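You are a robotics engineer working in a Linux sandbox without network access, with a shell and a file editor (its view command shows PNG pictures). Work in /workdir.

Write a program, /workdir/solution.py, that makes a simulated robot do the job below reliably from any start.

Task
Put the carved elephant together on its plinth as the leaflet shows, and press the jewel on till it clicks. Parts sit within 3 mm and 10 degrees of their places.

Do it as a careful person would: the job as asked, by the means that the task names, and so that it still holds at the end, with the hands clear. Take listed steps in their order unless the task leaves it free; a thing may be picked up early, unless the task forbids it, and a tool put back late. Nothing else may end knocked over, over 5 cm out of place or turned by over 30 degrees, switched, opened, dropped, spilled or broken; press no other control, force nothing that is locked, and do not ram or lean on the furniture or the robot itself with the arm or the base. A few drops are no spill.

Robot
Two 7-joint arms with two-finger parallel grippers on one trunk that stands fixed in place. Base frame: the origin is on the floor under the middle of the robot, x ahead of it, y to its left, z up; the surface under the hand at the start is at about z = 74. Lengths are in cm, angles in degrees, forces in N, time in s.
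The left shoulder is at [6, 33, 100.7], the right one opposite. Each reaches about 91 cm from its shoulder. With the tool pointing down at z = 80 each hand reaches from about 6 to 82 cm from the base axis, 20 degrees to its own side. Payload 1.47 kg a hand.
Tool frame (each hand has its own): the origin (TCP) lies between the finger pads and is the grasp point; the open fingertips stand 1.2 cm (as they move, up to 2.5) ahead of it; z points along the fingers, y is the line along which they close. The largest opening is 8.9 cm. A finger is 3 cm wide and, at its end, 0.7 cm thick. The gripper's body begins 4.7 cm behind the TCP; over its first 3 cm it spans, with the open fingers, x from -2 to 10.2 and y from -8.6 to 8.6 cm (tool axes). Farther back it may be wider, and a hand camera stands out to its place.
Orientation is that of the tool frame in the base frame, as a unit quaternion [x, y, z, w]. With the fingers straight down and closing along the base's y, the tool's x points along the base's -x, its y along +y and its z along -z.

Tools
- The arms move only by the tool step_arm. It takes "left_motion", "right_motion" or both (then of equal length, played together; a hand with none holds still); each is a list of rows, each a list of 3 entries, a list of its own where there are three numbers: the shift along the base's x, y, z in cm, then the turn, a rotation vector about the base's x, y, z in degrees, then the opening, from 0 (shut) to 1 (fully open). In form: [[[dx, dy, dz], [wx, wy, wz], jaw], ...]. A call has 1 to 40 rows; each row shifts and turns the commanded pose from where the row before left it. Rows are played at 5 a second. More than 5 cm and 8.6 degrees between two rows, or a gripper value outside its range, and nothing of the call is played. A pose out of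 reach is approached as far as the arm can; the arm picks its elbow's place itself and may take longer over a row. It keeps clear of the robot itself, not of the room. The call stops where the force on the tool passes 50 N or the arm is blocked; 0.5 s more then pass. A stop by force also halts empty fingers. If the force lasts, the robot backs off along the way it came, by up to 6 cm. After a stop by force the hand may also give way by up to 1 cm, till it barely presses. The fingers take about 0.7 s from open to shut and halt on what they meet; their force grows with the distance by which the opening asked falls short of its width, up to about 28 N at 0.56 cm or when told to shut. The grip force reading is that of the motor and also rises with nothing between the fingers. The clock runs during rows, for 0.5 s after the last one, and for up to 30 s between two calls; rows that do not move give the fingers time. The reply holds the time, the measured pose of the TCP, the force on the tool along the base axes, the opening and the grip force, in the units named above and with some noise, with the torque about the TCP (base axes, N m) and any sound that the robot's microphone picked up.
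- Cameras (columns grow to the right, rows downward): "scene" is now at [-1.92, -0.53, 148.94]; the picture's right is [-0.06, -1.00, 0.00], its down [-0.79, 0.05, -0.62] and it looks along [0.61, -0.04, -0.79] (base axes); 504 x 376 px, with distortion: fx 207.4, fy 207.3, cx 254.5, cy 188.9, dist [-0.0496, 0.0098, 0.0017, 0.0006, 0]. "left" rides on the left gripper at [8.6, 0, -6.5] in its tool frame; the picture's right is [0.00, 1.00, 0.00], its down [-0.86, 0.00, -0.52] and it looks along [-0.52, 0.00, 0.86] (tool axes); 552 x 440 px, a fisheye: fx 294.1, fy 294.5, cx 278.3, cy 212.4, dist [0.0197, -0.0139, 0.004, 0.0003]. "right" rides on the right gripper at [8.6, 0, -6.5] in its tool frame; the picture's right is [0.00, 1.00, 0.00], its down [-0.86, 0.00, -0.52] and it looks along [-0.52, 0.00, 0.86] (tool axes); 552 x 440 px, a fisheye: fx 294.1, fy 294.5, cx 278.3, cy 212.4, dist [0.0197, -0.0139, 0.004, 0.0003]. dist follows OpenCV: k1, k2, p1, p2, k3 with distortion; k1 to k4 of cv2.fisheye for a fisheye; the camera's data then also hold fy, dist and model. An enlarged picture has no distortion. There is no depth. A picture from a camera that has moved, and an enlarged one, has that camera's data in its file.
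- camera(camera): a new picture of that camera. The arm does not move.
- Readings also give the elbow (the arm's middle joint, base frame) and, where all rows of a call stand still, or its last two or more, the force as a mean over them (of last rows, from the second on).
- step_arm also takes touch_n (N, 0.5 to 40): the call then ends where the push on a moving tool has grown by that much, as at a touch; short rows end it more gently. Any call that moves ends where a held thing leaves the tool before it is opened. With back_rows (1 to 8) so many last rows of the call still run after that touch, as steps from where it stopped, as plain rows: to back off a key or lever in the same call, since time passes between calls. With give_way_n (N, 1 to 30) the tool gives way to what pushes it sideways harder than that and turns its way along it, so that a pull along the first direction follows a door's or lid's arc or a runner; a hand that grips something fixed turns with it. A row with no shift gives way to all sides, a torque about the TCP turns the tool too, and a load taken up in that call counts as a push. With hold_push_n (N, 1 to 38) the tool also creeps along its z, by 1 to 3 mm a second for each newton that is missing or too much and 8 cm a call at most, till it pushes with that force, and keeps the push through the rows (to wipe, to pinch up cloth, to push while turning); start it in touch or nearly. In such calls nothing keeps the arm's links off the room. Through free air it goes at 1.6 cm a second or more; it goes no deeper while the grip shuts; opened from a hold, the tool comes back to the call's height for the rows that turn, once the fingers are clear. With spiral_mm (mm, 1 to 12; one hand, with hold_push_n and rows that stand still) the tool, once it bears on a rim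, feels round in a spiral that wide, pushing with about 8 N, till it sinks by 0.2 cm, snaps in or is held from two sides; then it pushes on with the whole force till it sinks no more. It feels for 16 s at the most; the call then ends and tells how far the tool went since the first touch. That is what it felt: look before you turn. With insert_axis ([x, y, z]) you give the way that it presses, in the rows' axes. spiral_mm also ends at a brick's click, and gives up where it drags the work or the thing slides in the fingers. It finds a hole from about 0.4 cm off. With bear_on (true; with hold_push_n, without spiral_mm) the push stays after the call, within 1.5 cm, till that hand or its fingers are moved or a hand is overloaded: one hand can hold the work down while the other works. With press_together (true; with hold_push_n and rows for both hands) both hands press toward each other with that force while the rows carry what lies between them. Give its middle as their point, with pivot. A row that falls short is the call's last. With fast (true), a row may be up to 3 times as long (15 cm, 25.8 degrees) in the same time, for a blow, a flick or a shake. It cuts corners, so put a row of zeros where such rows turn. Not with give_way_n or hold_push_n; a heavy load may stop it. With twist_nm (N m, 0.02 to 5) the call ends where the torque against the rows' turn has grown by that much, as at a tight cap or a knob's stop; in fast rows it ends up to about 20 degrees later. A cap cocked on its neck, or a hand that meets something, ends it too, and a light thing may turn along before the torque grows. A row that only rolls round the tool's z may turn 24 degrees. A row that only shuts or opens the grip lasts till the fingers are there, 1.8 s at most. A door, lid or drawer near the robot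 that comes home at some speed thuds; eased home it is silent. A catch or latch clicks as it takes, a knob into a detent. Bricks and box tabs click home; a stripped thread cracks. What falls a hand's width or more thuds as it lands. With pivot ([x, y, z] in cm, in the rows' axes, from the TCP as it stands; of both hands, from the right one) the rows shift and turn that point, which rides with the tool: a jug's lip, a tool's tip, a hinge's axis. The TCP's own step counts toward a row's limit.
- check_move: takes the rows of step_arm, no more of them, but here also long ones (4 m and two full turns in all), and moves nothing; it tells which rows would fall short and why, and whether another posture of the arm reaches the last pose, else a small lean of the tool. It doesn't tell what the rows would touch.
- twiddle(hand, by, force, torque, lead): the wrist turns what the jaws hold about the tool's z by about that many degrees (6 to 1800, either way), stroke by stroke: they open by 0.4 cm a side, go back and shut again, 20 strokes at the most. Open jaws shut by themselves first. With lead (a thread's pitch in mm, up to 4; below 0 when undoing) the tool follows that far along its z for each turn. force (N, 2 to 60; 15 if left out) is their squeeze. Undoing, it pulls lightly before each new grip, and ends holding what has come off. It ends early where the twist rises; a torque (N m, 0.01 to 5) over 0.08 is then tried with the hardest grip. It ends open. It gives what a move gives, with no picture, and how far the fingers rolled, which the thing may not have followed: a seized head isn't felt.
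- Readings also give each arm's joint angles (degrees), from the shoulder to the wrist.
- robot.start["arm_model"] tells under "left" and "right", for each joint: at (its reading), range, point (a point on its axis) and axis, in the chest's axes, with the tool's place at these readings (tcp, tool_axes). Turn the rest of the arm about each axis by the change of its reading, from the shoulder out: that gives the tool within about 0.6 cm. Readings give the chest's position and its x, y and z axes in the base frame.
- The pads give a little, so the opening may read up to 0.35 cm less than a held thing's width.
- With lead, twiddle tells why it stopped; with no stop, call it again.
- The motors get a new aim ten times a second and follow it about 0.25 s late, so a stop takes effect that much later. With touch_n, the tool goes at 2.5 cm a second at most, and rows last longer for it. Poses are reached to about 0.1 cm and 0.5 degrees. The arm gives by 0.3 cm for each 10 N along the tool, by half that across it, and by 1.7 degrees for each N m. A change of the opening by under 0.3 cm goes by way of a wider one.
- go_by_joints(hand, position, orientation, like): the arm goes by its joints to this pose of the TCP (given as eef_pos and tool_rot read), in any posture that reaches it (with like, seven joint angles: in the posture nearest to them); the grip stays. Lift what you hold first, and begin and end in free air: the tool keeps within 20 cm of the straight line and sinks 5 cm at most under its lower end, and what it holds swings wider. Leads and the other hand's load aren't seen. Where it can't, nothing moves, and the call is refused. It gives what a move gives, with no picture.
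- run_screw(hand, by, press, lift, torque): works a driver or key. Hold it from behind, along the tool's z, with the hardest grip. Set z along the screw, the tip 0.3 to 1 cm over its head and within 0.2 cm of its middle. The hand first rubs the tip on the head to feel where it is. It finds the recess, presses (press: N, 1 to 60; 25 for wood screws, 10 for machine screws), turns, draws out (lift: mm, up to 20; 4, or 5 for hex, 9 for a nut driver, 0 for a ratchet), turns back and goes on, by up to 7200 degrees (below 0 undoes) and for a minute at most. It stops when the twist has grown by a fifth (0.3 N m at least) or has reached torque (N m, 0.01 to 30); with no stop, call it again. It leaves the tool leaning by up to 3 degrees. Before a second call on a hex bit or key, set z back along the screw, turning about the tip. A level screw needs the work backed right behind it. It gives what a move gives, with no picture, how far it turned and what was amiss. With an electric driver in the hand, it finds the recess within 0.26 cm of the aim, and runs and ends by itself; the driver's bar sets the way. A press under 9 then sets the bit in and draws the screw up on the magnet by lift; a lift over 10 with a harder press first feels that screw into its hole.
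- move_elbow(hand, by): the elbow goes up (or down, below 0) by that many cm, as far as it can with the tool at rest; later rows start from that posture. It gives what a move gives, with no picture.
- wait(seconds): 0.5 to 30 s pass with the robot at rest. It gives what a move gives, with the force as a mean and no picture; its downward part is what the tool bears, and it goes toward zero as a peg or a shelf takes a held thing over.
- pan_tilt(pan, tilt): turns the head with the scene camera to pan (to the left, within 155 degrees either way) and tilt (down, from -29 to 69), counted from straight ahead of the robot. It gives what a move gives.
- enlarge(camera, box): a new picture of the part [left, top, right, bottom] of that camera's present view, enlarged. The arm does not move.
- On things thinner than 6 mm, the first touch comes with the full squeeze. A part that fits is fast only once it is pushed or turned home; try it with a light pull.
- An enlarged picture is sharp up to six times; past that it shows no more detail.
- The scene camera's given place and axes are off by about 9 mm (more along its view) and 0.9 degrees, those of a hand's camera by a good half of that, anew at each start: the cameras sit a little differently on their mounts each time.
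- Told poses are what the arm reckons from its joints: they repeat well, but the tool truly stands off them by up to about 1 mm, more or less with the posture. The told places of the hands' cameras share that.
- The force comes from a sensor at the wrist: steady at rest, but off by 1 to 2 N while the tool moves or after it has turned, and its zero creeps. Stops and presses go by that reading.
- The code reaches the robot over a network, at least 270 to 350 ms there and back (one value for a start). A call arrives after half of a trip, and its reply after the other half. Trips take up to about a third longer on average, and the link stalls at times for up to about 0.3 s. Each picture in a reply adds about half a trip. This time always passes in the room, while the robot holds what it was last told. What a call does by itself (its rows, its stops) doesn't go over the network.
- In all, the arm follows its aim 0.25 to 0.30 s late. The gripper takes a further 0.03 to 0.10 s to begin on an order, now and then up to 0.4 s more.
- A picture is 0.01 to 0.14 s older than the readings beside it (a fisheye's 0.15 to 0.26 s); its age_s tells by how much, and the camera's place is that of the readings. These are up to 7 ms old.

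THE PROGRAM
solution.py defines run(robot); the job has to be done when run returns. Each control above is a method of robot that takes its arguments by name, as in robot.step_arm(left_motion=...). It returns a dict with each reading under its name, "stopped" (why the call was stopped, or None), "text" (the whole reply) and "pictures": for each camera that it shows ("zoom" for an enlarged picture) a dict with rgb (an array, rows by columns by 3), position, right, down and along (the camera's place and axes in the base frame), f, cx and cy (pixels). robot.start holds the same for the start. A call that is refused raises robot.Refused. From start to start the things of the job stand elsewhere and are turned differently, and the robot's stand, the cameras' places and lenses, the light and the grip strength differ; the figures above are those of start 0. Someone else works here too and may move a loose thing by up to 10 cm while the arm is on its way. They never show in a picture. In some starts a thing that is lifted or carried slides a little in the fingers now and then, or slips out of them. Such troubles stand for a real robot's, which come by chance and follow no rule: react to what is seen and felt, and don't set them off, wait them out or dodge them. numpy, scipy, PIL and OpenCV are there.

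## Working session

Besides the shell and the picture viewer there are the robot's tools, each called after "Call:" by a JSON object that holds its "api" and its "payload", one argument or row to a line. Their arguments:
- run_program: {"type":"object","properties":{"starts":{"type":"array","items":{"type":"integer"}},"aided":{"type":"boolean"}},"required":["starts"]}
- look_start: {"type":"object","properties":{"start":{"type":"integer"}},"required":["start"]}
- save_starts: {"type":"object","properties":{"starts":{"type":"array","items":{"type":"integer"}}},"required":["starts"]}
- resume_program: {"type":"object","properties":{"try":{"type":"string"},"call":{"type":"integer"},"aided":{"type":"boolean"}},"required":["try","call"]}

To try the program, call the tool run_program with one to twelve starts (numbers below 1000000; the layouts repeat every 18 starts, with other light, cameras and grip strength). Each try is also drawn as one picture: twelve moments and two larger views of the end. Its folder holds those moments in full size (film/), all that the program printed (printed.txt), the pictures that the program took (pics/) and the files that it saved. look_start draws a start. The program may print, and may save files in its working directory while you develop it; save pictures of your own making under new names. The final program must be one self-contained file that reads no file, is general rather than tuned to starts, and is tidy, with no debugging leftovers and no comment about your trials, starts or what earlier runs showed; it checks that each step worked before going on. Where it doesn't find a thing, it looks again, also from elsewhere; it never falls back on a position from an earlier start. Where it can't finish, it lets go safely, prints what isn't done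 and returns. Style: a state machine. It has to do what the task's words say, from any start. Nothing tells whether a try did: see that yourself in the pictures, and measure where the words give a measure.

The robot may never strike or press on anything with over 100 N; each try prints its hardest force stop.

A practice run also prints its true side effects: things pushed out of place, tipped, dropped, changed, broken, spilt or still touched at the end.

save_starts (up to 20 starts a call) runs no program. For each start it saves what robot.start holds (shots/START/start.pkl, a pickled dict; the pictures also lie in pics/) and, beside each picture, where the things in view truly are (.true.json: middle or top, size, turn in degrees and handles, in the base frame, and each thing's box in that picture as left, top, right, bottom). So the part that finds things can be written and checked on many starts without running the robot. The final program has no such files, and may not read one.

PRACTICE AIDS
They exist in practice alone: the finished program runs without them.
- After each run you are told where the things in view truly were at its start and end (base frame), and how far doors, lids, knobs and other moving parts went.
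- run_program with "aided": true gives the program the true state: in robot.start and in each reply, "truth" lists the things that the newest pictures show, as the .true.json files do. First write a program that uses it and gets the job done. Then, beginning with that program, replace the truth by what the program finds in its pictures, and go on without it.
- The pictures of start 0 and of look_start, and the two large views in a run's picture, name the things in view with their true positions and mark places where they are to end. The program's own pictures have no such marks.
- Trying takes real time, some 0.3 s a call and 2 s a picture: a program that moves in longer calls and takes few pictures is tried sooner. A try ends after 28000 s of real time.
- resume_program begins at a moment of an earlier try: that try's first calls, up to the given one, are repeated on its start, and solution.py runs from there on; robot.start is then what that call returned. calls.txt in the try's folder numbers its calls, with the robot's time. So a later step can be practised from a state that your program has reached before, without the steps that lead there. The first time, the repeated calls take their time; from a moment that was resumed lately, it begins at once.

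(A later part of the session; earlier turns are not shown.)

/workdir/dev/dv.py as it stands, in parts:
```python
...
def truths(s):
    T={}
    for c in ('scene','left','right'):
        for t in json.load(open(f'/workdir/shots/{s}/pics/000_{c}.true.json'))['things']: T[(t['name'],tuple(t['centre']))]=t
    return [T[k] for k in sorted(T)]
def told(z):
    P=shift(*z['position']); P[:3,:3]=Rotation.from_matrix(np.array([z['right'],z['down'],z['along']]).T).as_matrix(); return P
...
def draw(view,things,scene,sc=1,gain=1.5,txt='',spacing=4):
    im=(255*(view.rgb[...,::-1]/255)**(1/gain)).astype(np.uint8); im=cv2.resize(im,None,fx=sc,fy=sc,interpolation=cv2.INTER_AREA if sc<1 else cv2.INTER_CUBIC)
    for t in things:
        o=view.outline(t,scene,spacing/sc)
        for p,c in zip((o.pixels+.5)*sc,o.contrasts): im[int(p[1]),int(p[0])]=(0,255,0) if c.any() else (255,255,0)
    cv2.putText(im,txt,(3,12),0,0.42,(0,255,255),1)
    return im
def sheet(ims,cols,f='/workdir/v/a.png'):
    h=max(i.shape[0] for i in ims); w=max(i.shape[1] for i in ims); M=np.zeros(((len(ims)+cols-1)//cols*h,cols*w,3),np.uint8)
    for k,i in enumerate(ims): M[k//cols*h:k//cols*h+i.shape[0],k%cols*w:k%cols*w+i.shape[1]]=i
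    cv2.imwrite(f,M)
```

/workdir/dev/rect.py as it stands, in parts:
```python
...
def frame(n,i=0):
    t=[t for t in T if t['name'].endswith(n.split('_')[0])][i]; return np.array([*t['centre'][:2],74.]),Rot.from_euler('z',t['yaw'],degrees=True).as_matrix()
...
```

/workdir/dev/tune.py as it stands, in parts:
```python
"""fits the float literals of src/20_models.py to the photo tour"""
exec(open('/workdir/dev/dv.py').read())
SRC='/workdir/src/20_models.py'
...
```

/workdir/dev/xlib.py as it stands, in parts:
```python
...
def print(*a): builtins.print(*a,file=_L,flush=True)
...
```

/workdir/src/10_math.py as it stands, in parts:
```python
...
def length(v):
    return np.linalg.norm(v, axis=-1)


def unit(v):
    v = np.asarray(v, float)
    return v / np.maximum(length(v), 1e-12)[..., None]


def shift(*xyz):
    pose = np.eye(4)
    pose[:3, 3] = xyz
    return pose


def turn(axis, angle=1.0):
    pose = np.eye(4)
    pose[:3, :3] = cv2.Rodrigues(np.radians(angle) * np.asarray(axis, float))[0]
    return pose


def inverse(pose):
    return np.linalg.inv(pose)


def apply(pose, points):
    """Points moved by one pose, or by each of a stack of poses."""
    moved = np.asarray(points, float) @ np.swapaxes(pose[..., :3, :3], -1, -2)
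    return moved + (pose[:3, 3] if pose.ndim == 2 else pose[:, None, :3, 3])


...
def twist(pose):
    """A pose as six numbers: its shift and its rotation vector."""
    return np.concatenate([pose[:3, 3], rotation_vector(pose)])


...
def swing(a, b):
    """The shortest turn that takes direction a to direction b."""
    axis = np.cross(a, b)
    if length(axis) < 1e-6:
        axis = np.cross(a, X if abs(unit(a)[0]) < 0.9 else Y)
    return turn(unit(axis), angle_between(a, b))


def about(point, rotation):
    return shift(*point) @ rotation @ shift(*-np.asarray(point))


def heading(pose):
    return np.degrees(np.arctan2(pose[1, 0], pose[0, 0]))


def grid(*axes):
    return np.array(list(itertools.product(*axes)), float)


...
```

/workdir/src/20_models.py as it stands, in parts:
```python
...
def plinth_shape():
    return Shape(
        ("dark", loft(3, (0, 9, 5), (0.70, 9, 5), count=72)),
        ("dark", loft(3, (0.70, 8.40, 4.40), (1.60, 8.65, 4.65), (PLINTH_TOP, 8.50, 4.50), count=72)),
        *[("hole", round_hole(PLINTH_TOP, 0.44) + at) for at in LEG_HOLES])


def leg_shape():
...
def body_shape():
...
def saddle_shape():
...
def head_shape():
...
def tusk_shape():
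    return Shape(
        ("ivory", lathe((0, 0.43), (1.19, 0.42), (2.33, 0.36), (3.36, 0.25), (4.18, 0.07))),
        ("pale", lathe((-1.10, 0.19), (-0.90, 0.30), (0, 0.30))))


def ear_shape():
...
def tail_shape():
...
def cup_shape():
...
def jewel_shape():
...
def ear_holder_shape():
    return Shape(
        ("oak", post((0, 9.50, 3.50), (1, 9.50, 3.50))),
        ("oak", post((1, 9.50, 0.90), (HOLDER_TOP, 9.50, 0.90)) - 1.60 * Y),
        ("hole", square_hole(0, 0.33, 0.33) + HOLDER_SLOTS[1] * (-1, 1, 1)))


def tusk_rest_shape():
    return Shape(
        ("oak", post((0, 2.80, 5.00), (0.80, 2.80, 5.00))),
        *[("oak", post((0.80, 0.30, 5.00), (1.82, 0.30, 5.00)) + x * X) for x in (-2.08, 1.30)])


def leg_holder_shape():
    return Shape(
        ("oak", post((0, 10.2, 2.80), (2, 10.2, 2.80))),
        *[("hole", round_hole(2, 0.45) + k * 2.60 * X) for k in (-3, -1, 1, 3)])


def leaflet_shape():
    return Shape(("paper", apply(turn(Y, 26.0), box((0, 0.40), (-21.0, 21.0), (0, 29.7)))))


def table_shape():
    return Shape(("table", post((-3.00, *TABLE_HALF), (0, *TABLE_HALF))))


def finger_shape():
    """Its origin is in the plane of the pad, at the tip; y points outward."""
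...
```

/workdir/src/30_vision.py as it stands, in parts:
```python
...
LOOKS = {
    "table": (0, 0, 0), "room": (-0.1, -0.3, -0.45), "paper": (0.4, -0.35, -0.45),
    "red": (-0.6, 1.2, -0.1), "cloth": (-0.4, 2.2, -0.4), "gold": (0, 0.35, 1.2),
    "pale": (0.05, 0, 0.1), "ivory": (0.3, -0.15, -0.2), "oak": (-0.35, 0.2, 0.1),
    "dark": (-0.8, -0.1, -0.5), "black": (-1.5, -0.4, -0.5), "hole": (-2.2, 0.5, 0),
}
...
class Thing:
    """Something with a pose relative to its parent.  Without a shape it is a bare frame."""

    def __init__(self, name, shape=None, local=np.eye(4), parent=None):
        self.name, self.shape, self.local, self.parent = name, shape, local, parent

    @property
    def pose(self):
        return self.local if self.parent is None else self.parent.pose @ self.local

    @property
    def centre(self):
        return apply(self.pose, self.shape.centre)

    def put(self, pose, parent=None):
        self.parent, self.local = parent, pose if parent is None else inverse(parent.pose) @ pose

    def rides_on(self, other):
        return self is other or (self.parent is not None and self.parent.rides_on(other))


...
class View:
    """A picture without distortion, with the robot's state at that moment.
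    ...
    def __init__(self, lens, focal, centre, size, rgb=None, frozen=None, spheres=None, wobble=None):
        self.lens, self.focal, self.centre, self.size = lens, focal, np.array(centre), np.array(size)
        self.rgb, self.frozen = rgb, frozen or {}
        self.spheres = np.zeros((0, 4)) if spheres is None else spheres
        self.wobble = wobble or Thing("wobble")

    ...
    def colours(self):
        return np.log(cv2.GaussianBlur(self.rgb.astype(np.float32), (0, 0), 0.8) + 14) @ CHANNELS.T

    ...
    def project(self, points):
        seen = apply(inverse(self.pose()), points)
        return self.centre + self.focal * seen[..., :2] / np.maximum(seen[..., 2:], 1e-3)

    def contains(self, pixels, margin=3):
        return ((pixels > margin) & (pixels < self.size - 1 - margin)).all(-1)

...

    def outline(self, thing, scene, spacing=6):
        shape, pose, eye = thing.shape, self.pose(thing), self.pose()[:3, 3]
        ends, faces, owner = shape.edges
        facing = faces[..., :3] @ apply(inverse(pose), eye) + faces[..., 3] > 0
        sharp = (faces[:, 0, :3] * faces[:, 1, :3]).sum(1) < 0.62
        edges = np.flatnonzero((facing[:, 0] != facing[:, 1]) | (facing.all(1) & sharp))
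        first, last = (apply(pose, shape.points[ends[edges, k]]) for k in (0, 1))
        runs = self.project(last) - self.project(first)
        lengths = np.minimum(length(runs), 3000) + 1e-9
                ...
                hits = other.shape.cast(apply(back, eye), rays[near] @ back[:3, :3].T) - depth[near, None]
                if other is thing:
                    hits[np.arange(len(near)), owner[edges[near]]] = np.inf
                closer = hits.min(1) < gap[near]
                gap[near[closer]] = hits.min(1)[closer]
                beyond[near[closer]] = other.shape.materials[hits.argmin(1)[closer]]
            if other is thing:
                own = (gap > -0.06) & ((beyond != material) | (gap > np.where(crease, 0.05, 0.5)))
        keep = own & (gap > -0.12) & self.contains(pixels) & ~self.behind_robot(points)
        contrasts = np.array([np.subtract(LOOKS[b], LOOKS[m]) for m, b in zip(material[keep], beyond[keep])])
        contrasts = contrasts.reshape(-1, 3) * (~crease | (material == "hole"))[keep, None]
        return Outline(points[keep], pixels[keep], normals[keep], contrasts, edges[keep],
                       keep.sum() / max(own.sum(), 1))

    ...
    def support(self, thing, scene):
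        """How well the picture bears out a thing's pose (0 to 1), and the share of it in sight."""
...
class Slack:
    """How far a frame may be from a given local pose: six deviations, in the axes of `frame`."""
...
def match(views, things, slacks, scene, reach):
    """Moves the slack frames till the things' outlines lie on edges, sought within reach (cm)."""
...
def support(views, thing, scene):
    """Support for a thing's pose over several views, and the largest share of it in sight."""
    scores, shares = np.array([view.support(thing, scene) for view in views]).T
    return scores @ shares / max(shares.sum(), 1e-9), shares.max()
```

View /workdir/runs/008_start3/film.png

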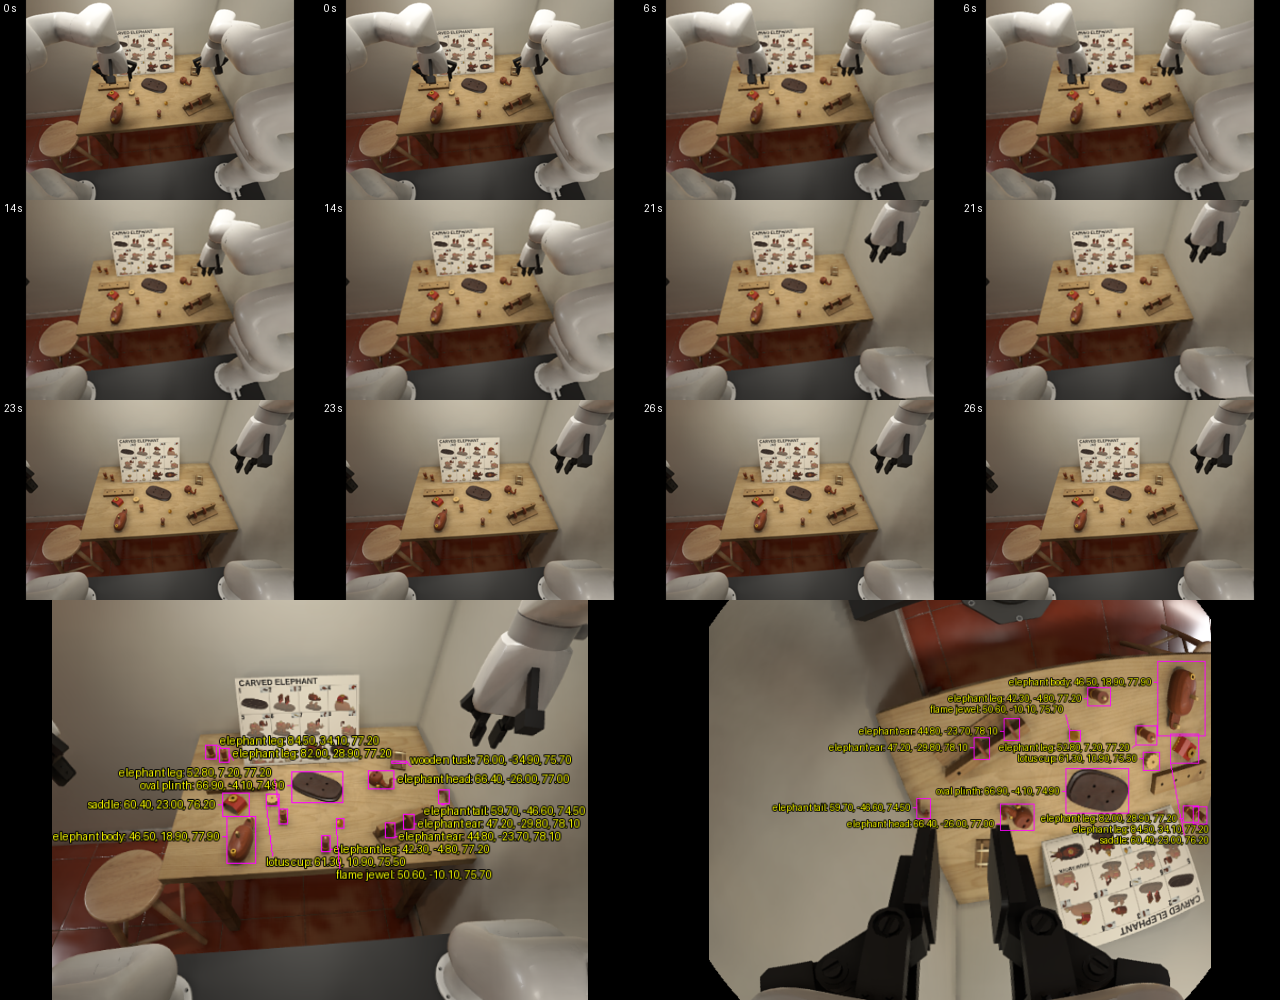

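```bash
cd /workdir && cat > src/25_kinds.py <<'E'
@dataclass(eq=False)
class Kind:
    """A sort of thing.

    rests: its directions that may point down when it lies about.
    period: the least turn about its z that makes no difference.
    grips: where the pads may touch it, as (middle, closing direction, width, cost).
    depth: how far it slides onto its carrier.
    """
    name: str
    shape: Shape
    rests: tuple = (-Z,)
    period: int = 360
    grips: tuple = ()
    depth: float = 0.0

    @cached_property
    def spins(self):
        return np.array([turn(Z, angle) for angle in range(0, 360, self.period)])

    def resting(self, down, yaw=0):
        """The pose in which it rests on a level surface, with its middle over the origin."""
        pose = turn(Z, yaw) @ swing(down, -Z)
        return shift(*-apply(pose, self.shape.centre)[:2], -apply(pose, self.shape.points)[:, 2].min()) @ pose


def fan(middle, closing, axis, angles, width, cost, cost_per_degree):
    """Grips whose closing direction is turned about an axis by each of the angles."""
    return [(middle, apply(turn(axis, a), closing), width, cost + cost_per_degree * abs(a)) for a in angles]


ROUND = 15
PLINTH = Kind("plinth", plinth_shape(), period=180)
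LEG = Kind("leg", leg_shape(), (-Z, X), ROUND, depth=1.0,
           grips=[((0, 0, 4.3), Y, 2.5, 0), ((0, 0, 0.5), Y, 2.4, 1)])
BODY = Kind("body", body_shape(), (-Z, Y, -Y), depth=0.9,
            grips=[((0.3, 0, 2.2), Y, 5.8, 0)])
SADDLE = Kind("saddle", saddle_shape(), (-Z, Z, X, Y), 180, depth=2.3,
              grips=[((0, 0, -2.1), Y, 6.8, 0), ((0, 0, 0.2), X, 4.6, 0.5), ((0, 0, 1.0), Y, 2.8, 1)])
HEAD = Kind("head", head_shape(), (-Z, Y, -Y, -X, Z - 0.25 * X), depth=1.6,
            grips=fan((0, 0, 2.4), Y, Z, (-45, 0, 45), 4.5, 0, 0.05) + [((0, 0, 2.2), Z, 4.4, 0.5)])
TUSK = Kind("tusk", tusk_shape(), (X,), ROUND, depth=1.1,
            grips=[((0, 0, 1.0), Y, 0.85, 0), ((0, 0, 2.0), Y, 0.8, 1.5), ((0, 0, -0.6), Y, 0.6, 1.5)])
EAR = Kind("ear", ear_shape(), (X, -X), depth=1.0,
           grips=[((0, 1.7, 0.8), X, 0.55, 0), ((0, 2.5, -2.0), X, 0.55, 1.5), ((0, 2.0, -1.0), Z, 4.9, 1.5)])
TAIL = Kind("tail", tail_shape(), (Y, -Y), depth=1.0,
            grips=fan((-2.03, 0, -2.7), X, Z, range(-75, 91, 15), 0.9, 1, 0.005)
            + [((0, 0, 0.65), Y, 1.1, 0), ((0, 0, -0.04), Z, 1.86, 2)])
CUP = Kind("cup", cup_shape(), (-Z, Z + 0.5 * X, X), 30, depth=1.0,
           grips=[((0, 0, 1.5), Y, 4.2, 0), ((0, 0, 1.5), apply(turn(Z, 15), Y), 4.1, 0), ((0, 0, 2.7), Y, 0.6, 2)])
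JEWEL = Kind("jewel", jewel_shape(), (-Z, X - 0.2 * Z, X + 0.25 * Z), ROUND, depth=0.95,
             grips=[((0, 0, 1.4), Y, 2.3, 0)])
EAR_HOLDER = Kind("ear holder", ear_holder_shape())
TUSK_REST = Kind("tusk rest", tusk_rest_shape())
LEG_HOLDER = Kind("leg holder", leg_holder_shape(), period=180)
LEAFLET = Kind("leaflet", leaflet_shape())
TABLE = Kind("table", table_shape())
FINGER = Kind("finger", finger_shape())


E
python3 - <<'E'
s=open('/workdir/src/30_vision.py').read()
s=s.replace('''    """Something with a pose relative to its parent.  Without a shape it is a bare frame."""

    def __init__(self, name, shape=None, local=np.eye(4), parent=None):
        self.name, self.shape, self.local, self.parent = name, shape, local, parent
''','''    """Something with a pose relative to its parent.  Without a kind it is a bare frame."""

    def __init__(self, kind=None, local=np.eye(4), parent=None):
        self.kind, self.shape, self.local, self.parent = kind, kind and kind.shape, local, parent
''').replace('Thing("wobble")','Thing()')
open('/workdir/src/30_vision.py','w').write(s)
E
cat > src/35_search.py <<'E'
class Finder:
    """Slides the outline of a kind of thing over the edges that no known thing accounts for."""
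    BINS = 16

    def __init__(self, view, kind, known, middle):
        self.view, self.kind = view, kind
        self.step = 0.25 + 0.06 * kind.shape.radius
        self.shrink = min(1.0, max(2.5 / self.step, 4) / view.scale(middle))
        self.colours = cv2.resize(view.colours, None, fx=self.shrink, fy=self.shrink, interpolation=cv2.INTER_AREA)
        self.look = np.array(LOOKS[kind.shape.materials[0]])
        covered = np.zeros(self.colours.shape[:2], np.uint8)
        for thing in known:
            for material, piece in zip(thing.shape.materials, thing.shape.pieces):
                corners = self.cells(apply(view.pose(thing), piece))
                alike = material == "paper" or self.look[1] < 1 or LOOKS[material][1] > 1
                if alike and material != "table" and np.abs(corners).max() < 1e4:
                    cv2.fillConvexPoly(covered, cv2.convexHull(corners), 1)
        self.open = cv2.dilate(covered, np.ones((5, 5))) == 0
        self.maps = {}

    def cells(self, points):
        return np.clip((self.view.project(points) + 0.5) * self.shrink, -1e5, 1e5).astype(np.int32)

    def edge_distance(self, contrast, bins, cells):
        """Distance from the cells to the nearest edge with that contrast and direction."""
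        if tuple(contrast) not in self.maps:
            signed = length(contrast) > 0.45
            image = self.colours @ np.float32(unit(contrast) if signed else X)
            strength, angle = cv2.cartToPolar(*(cv2.Sobel(image, -1, k, 1 - k, scale=0.25) for k in (1, 0)))
            strong = self.open & (strength > 0.09 + 0.15 * signed * min(length(contrast), 1.5))
            sector = np.where(strong, angle * self.BINS / (2 * np.pi) % self.BINS, self.BINS).astype(np.uint8)
            period = self.BINS if signed else self.BINS // 2
            others = [np.append((k - np.arange(self.BINS)) % period > 1, 1).astype(np.uint8) for k in range(period)]
            self.maps[tuple(contrast)] = np.array([cv2.distanceTransform(o[sector], cv2.DIST_L2, 3) for o in others])
        maps = self.maps[tuple(contrast)]
        inside = np.clip(cells, 0, np.array(maps.shape[:0:-1]) - 1)
        return np.minimum(maps[bins % len(maps), inside[..., 1], inside[..., 0]], 1e4) + np.abs(cells - inside).sum(-1)

    def rate(self, pose, places):
        """How well the thing, in this pose shifted to each of the nearby places, fits the edges."""
        middle = places.mean(0)
        scale = self.view.scale(middle)
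        outline = self.view.outline(Thing(self.kind, shift(*middle) @ pose), [], self.kind.shape.radius * scale / 6, -1e4)
        bins = np.round(np.arctan2(*outline.normals.T[::-1]) * self.BINS / (2 * np.pi)).astype(int)
        cells = self.cells(outline.points + (places - middle)[:, None])
        total = np.zeros(len(places))
        for contrast in set(map(tuple, outline.contrasts)):
            rows = (outline.contrasts == contrast).all(1)
            distance = self.edge_distance(contrast, bins[rows], cells[:, rows])
            total += np.exp(-(distance / (0.7 * self.step * scale * self.shrink)) ** 2).sum(1)
        return total / max(len(bins), 1)

    def guesses(self, poses, places):
        """The best (score, pose) for each pose in each patch of the places."""
        centres = places + apply(poses[0], self.kind.shape.centre)
        reach = self.kind.shape.radius * self.view.scale(places.mean(0)) * self.shrink
        edges = self.edge_distance(-self.look, np.arange(self.BINS)[:, None], self.cells(centres))
        places = places[self.view.contains(self.view.project(centres)) & ((edges < reach).sum(0) >= 7)]
        patches = np.floor(places[:, :2] / (6 + self.kind.shape.radius)) @ (1, 1000)
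        for patch, pose in itertools.product(np.unique(patches), poses):
            scores = self.rate(pose, places[patches == patch])
            yield scores.max(), shift(*places[patches == patch][scores.argmax()]) @ pose


def level_slack(thing, along=1.0, yaw=10.0, up=0.01, tilt=0.1):
    """Slack for a thing that rests on something level."""
    return Slack(thing, (along, along, up, tilt, tilt, yaw), frame=inverse(thing.pose) @ shift(*thing.centre))


def overlap(thing, others):
    """How deep a thing sticks in the others."""
    skin = apply(thing.pose, thing.shape.skin)
    return -min([0] + [other.shape.distance(apply(inverse(other.pose), skin), 0.1).min() for other in others])


def search(views, kind, poses, low, high, known, trials=8):
    """Things that the views show in about one of the poses, between two corners: (support, thing), best first."""
    guesses = []
    for view in views:
        finder = Finder(view, kind, known, (low + high) / 2)
        places = grid(*[np.arange(a, b + 1e-6, finder.step) for a, b in zip(low, high)])
        guesses += finder.guesses(poses, places)
    found = []
    for guess, pose in sorted(guesses, key=lambda g: -g[0]):
        thing = Thing(kind, pose)
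        if len(found) == trials or guess < 0.2:
            break
        if sum(length(thing.centre - other.centre) < 2 for _, other in found) < 3 and overlap(thing, known) < 1.2:
            leaning = kind is TAIL
            match(views, [thing], [level_slack(thing, 1, 10, 0.01 + 0.3 * leaning, 0.1 + 8 * leaning)], known, 1.5 * finder.step)
            score, share = support(views, thing, known)
            thing.guess = guess
            found.append((score * min(1, 0.5 + share), thing))
    return sorted(found, key=lambda f: -f[0])


def resting_poses(kind, rests):
    step = 10 if kind.shape.radius > 6 else 15
    return [kind.resting(down, yaw) for down in rests
            for yaw in range(0, kind.period if abs(unit(down)[2]) == 1 else 360, step)]


E
python3 - <<'E'
s=open('/workdir/src/30_vision.py').read()
s=s.replace("def outline(self, thing, scene, spacing=6):","def outline(self, thing, scene, spacing, margin=3):").replace("self.contains(pixels) & ~self","self.contains(pixels, margin) & ~self")
open('/workdir/src/30_vision.py','w').write(s)
E
cat > dev/t_search.py <<'E'
exec(open('/workdir/dev/dv.py').read())
for s in map(int,sys.argv[1:]):
    S,st,last=pickle.load(open(f'runs/008_start{s}/scene.pkl','rb'))
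    p=S[0]['pic']; neck=Thing(None,told(p)); lens=Thing(parent=neck)
    K=np.array([[p['f'],0,p['cx']],[0,p['fy'],p['cy']],[0,0,1]])
    full=View(lens,p['f'],(p['cx'],p['cy']),(504,376),cv2.undistort(p['rgb'],K,np.array(p['dist'])))
    V=[View(lens,z['pic']['f'],(z['pic']['cx'],z['pic']['cy']),(504,376),z['pic']['rgb']) for z in S[1:]]
    t0=time.time()
    r=search([full],TABLE,[turn(Z,a) for a in (-5,0,5)],np.array([45,-35,74.]),np.array([90,25,74.]),[],3); table=r[0][1]
    match([full],[table],[level_slack(table,2,2,.6,.8)],[],2);match(V,[table],[level_slack(table,2,2,.6,.8)],[],1)
    print(s,'table',[round(float(a),2) for a,_ in r],twist(table.pose),np.round(support(V,table,[]),2),round(time.time()-t0,1))
    flat=shift(*table.pose[:2,3],74)@turn(Z,heading(table.pose)); lens.put(flat@inverse(table.pose)@lens.pose,neck); table.local=flat
    known=[table]; c=table.pose[:3,3]; lo,hi=c-(*TABLE_HALF,0),c+(*TABLE_HALF,0)
    T=truths(s)
    for kind,n in ((LEAFLET,1),(PLINTH,1),(BODY,1),(SADDLE,1),(HEAD,1),(EAR_HOLDER,1),(LEG_HOLDER,1),(TUSK_REST,1),(EAR,2),(TUSK,2),(LEG,4),(JEWEL,1),(CUP,1),(TAIL,1)):
        t0=time.time()
        if kind is LEAFLET: r=search([full],kind,[turn(Z,a) for a in range(-20,21,5)],lo,hi,known,3)
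        elif kind is EAR:
            h=[t for t in known if t.kind is EAR_HOLDER][0]; r=sum([search(V,kind,[turn(Z,heading(h.pose)+a) for a in (0,180)],p-(.5,.5,0),p+(.5,.5,0),known,2) for p in apply(h.pose,HOLDER_SLOTS)],[]); r.sort(key=lambda x:-x[0])
        elif kind is TUSK:
            h=[t for t in known if t.kind is TUSK_REST][0]; p=h.pose[:3,3]+1.35*Z; r=search(V,kind,[kind.resting(X,heading(h.pose)+a) for a in (0,180)],p-(4,4,0),p+(4,4,0),[t for t in known if t is not h])
        else: r=search(V,kind,resting_poses(kind,kind.rests if kind in(LEG,TAIL) else kind.rests[:1]),lo,hi,known,5+3*n)
        out=[];k=0
        for sc,t in r:
            if any(o.kind is kind and length(o.centre-t.centre)<2 for o in known): continue
            d=min([(length(t.centre[:2]-x['centre'][:2])) for x in T if x['name'].endswith(kind.name)]+[99])
            out.append('%s%.2f/%.2f(%.1f)'%('*' if k<n else '',sc,t.guess,d))
            if k<n: known.append(t); k+=1
        print('  ',kind.name,' '.join(out[:n+2]),'%.1fs'%(time.time()-t0))
    sheet([draw(v,known,known,gain=1.2) for v in V],3,f'v/s{s}.png')
E
export OMP_NUM_THREADS=1 OPENBLAS_NUM_THREADS=1; python3 dev/t_search.py 10 3
```

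```text
10 table [0.57, 0.28, 0.28] [65.64 -4.85 72.97 -0.37  1.41 -0.42] [0.76 0.3 ] 0.3
   leaflet *0.80/0.86(99.0) 0.51/0.79(99.0) 0.4s
   plinth *0.69/0.90(2.7) 0.33/0.56(22.3) 0.32/0.60(22.3) 5.8s
   body *0.72/0.60(2.8) 0.38/0.45(6.6) 0.29/0.45(55.1) 8.5s
   saddle *0.80/0.85(2.7) 0.47/0.35(16.2) 0.40/0.36(39.0) 4.8s
   head *0.77/0.86(2.8) 0.37/0.48(5.2) 0.37/0.47(5.2) 9.9s
   ear holder *0.89/0.68(99.0) 0.50/0.56(99.0) 0.48/0.53(99.0) 6.6s
   leg holder *0.88/0.71(2.7) 0.37/0.37(68.2) 0.31/0.36(61.9) 3.2s
   tusk rest *0.89/0.71(99.0) 0.56/0.47(99.0) 0.47/0.48(99.0) 8.6s
   ear *0.83/0.71(2.9) *0.70/0.74(2.9) 0.5s
   tusk *0.85/0.70(2.9) *0.75/0.64(2.2) 0.39/0.21(3.8) 0.4s
   leg *0.91/0.67(2.7) *0.88/0.80(2.5) *0.85/0.86(2.7) *0.75/0.77(2.7) 0.52/0.49(1.1) 0.50/0.48(1.0) 9.7s
   jewel *0.88/0.89(2.7) 0.33/0.20(68.6) 0.30/0.23(68.5) 0.8s
   cup *0.84/0.56(2.7) 0.36/0.22(54.6) 0.29/0.24(63.9) 2.0s
   tail *0.63/0.59(25.7) 0.62/0.55(33.0) 0.61/0.58(33.2) 11.6s
3 table [0.34, 0.33, 0.23] [51.23 -3.77 74.24  0.23 -0.29 -0.43] [0.56 0.13] 0.3
   leaflet *0.85/0.88(99.0) 0.4s
   plinth *0.71/0.83(0.7) 0.27/0.51(25.4) 0.25/0.60(31.6) 5.4s
   body *0.70/0.51(0.9) 0.39/0.41(2.9) 0.37/0.51(3.1) 9.1s
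   saddle *0.81/0.82(0.9) 0.30/0.32(60.6) 0.26/0.31(16.1) 5.1s
   head *0.77/0.50(0.4) 0.35/0.48(2.7) 0.33/0.53(2.9) 11.3s
   ear holder *0.79/0.80(0.3) 0.53/0.59(3.6) 0.48/0.52(56.2) 6.8s
   leg holder *0.95/0.54(99.0) 0.56/0.37(99.0) 0.39/0.36(99.0) 3.6s
   tusk rest *0.82/0.56(99.0) 0.33/0.50(99.0) 0.32/0.52(99.0) 7.8s
   ear *0.85/0.82(0.2) *0.83/0.79(0.3) 0.3s
   tusk *0.76/0.61(0.6) *0.75/0.68(0.6) 0.3s
   leg *0.85/0.82(1.2) *0.83/0.85(0.8) *0.82/0.77(0.6) *0.51/0.57(1.9) 0.46/0.41(43.8) 0.37/0.46(0.7) 6.4s
   jewel *0.88/0.94(0.5) 0.39/0.22(50.6) 0.38/0.25(38.0) 0.6s
   cup *0.91/0.60(0.8) 0.30/0.26(56.3) 0.30/0.24(58.3) 1.5s
   tail *0.89/0.77(0.4) 0.68/0.55(18.9) 0.48/0.54(18.5) 7.4s
```

View /workdir/v/s3.png

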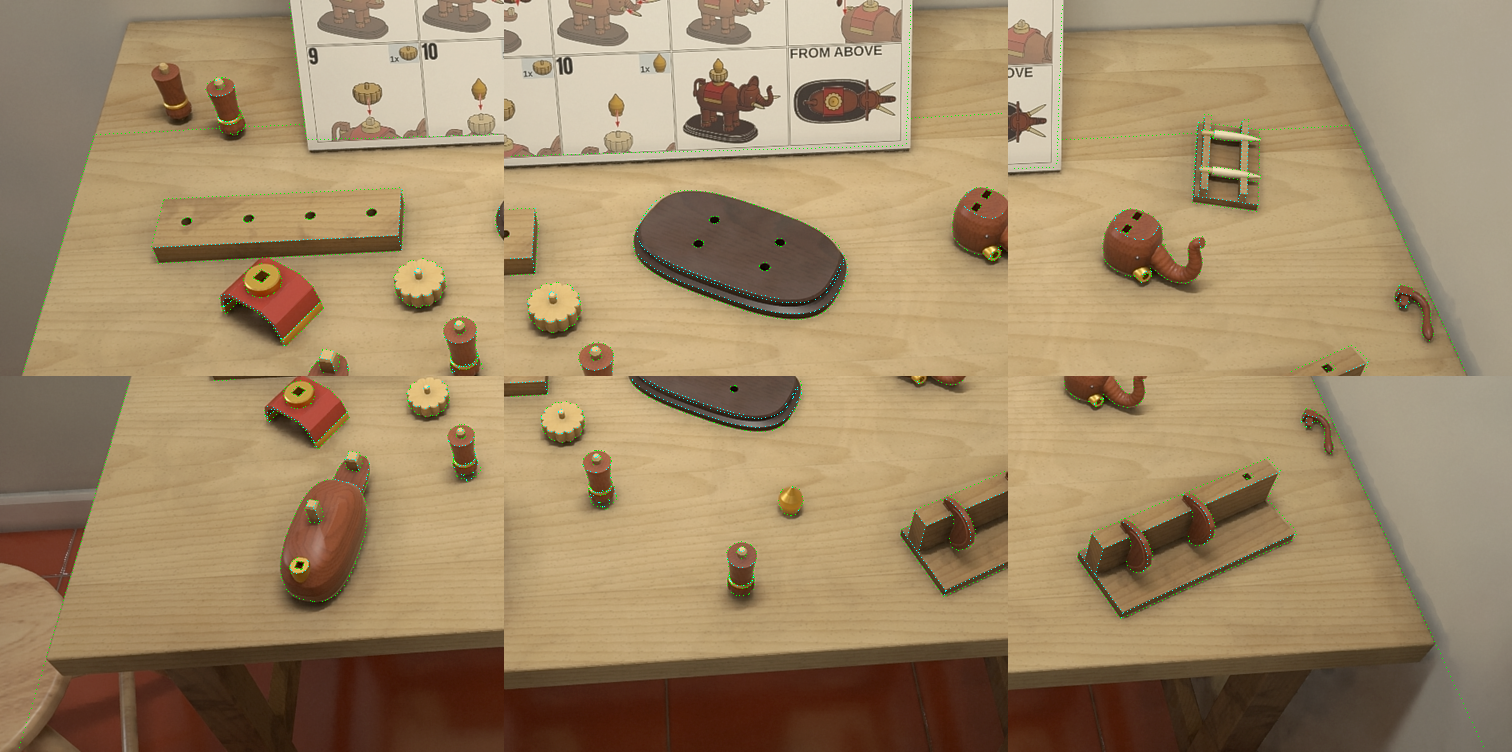

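```bash
cd /workdir
cat > dev/t_table.py <<'E'
exec(open('/workdir/dev/dv.py').read())
ims=[]
for s in (1,3,4,5,7,9,10,14):
    S,st,last=pickle.load(open(f'runs/008_start{s}/scene.pkl','rb'))
    p=S[0]['pic']; neck=Thing(None,told(p)); lens=Thing(parent=neck)
    V=[View(lens,z['pic']['f'],(z['pic']['cx'],z['pic']['cy']),(504,376),z['pic']['rgb']) for z in S[1:]]
    K=np.array([[p['f'],0,p['cx']],[0,p['fy'],p['cy']],[0,0,1]])
    full=View(lens,p['f'],(p['cx'],p['cy']),(504,376),cv2.undistort(p['rgb'],K,np.array(p['dist'])))
    th=[Thing(k,shift(*t['centre'][:2],74)@k.resting(-Z,t['yaw'])) for t in truths(s) for k in (PLINTH,BODY,SADDLE,HEAD,LEG,JEWEL) if t['name'].endswith(k.name) and t['tilt']==0]
    for r in (3.5,2,.5): match(V,th,[Slack(lens,(1,1))],th,r)
    # ortho picture
    xs,ys=np.meshgrid(np.arange(20,115,.1),np.arange(-66,50,.1),indexing='ij'); P=np.stack([xs,ys,74+0*xs],-1).reshape(-1,3); O=np.zeros(xs.shape+(3,),np.float32)
    for v in [full]+V:
        px=v.project(P).reshape(xs.shape+(2,)); m=v.contains(px); O[m]=cv2.remap(v.colours,px.astype(np.float32),None,cv2.INTER_LINEAR)[m]
    gx=np.median(length(O[3:]-O[:-3])[:,150:400],axis=1); gy=np.median(np.abs(O[:,3:]-O[:,:-3])[250:650,:,2],axis=0)
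    f=20.15+.1*gx[:300].argmax(); b=80.15+.1*gx[600:].argmax(); r=-65.85+.1*gy[:300].argmax(); l=14.15+.1*gy[800:].argmax()
    lf=search([full],LEAFLET,[turn(Z,a) for a in range(-20,21,5)],np.array([60,-30,74.]),np.array([100,20,74.]),[],3)[0][1]
    match([full]+V,[lf],[Slack(lf,(2,2,.01,.01,5,5))],[],2); 
    print(s,twist(lens.local),'front %.1f depth %.1f right %.1f width %.1f'%(f,b-f,r,l-r),twist(lf.pose)-(f,r,0,0,0,0))
    if s in (3,9): ims+=[draw(full,[lf],[],2.5,1)[100:500,400:900],draw(V[1],[lf],[],1,1),draw(V[2],[lf],[],1,1)]
sheet(ims,3)
E
export OMP_NUM_THREADS=1 OPENBLAS_NUM_THREADS=1; python3 dev/t_table.py
```

```text
1 [-0.02 -0.2  -0.87 -0.06  0.86  0.45] front 36.0 depth 63.7 right -48.9 width 90.8 [41.22 43.34 74.01 -0.03 -0.83  0.62]
3 [-1.11  0.11 -0.71 -0.16  0.33 -0.84] front 36.0 depth 63.7 right -48.8 width 90.7 [43.39 49.51 74.01 -0.01 -0.68  0.03]
4 [-0.02 -0.7  -0.06  0.31 -0.1  -0.55] front 41.0 depth 63.5 right -48.8 width 90.7 [40.41 44.81 74.01 -0.02  0.22  2.59]
5 [-0.7   0.76 -0.82 -0.46  0.11 -0.32] front 41.0 depth 40.9 right -58.7 width 90.7 [40.96 43.29 74.01 -0.04 -0.2   0.31]
7 [-0.34  0.88 -0.38 -0.25  1.02  0.27] front 25.9 depth 63.5 right -58.7 width 90.7 [42.32 54.84 74.02 -0.03  1.17  1.82]
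9 [-0.08 -0.57 -2.97 -0.29  0.45  0.3 ] front 26.0 depth 68.4 right -58.6 width 90.6 [40.23 45.37 74.01  0.05  2.15 -3.66]
10 [-0.82 -1.42  0.02  0.49 -0.43 -0.02] front 36.0 depth 63.4 right -48.8 width 90.8 [42.83 45.33 74.01 -0.    1.03 -0.05]
14 [-1.2  -0.28 -0.55 -0.48  0.68 -0.78] front 36.0 depth 63.6 right -48.7 width 90.7 [42.32 40.92 74.01 -0.04  0.42  2.17]
```

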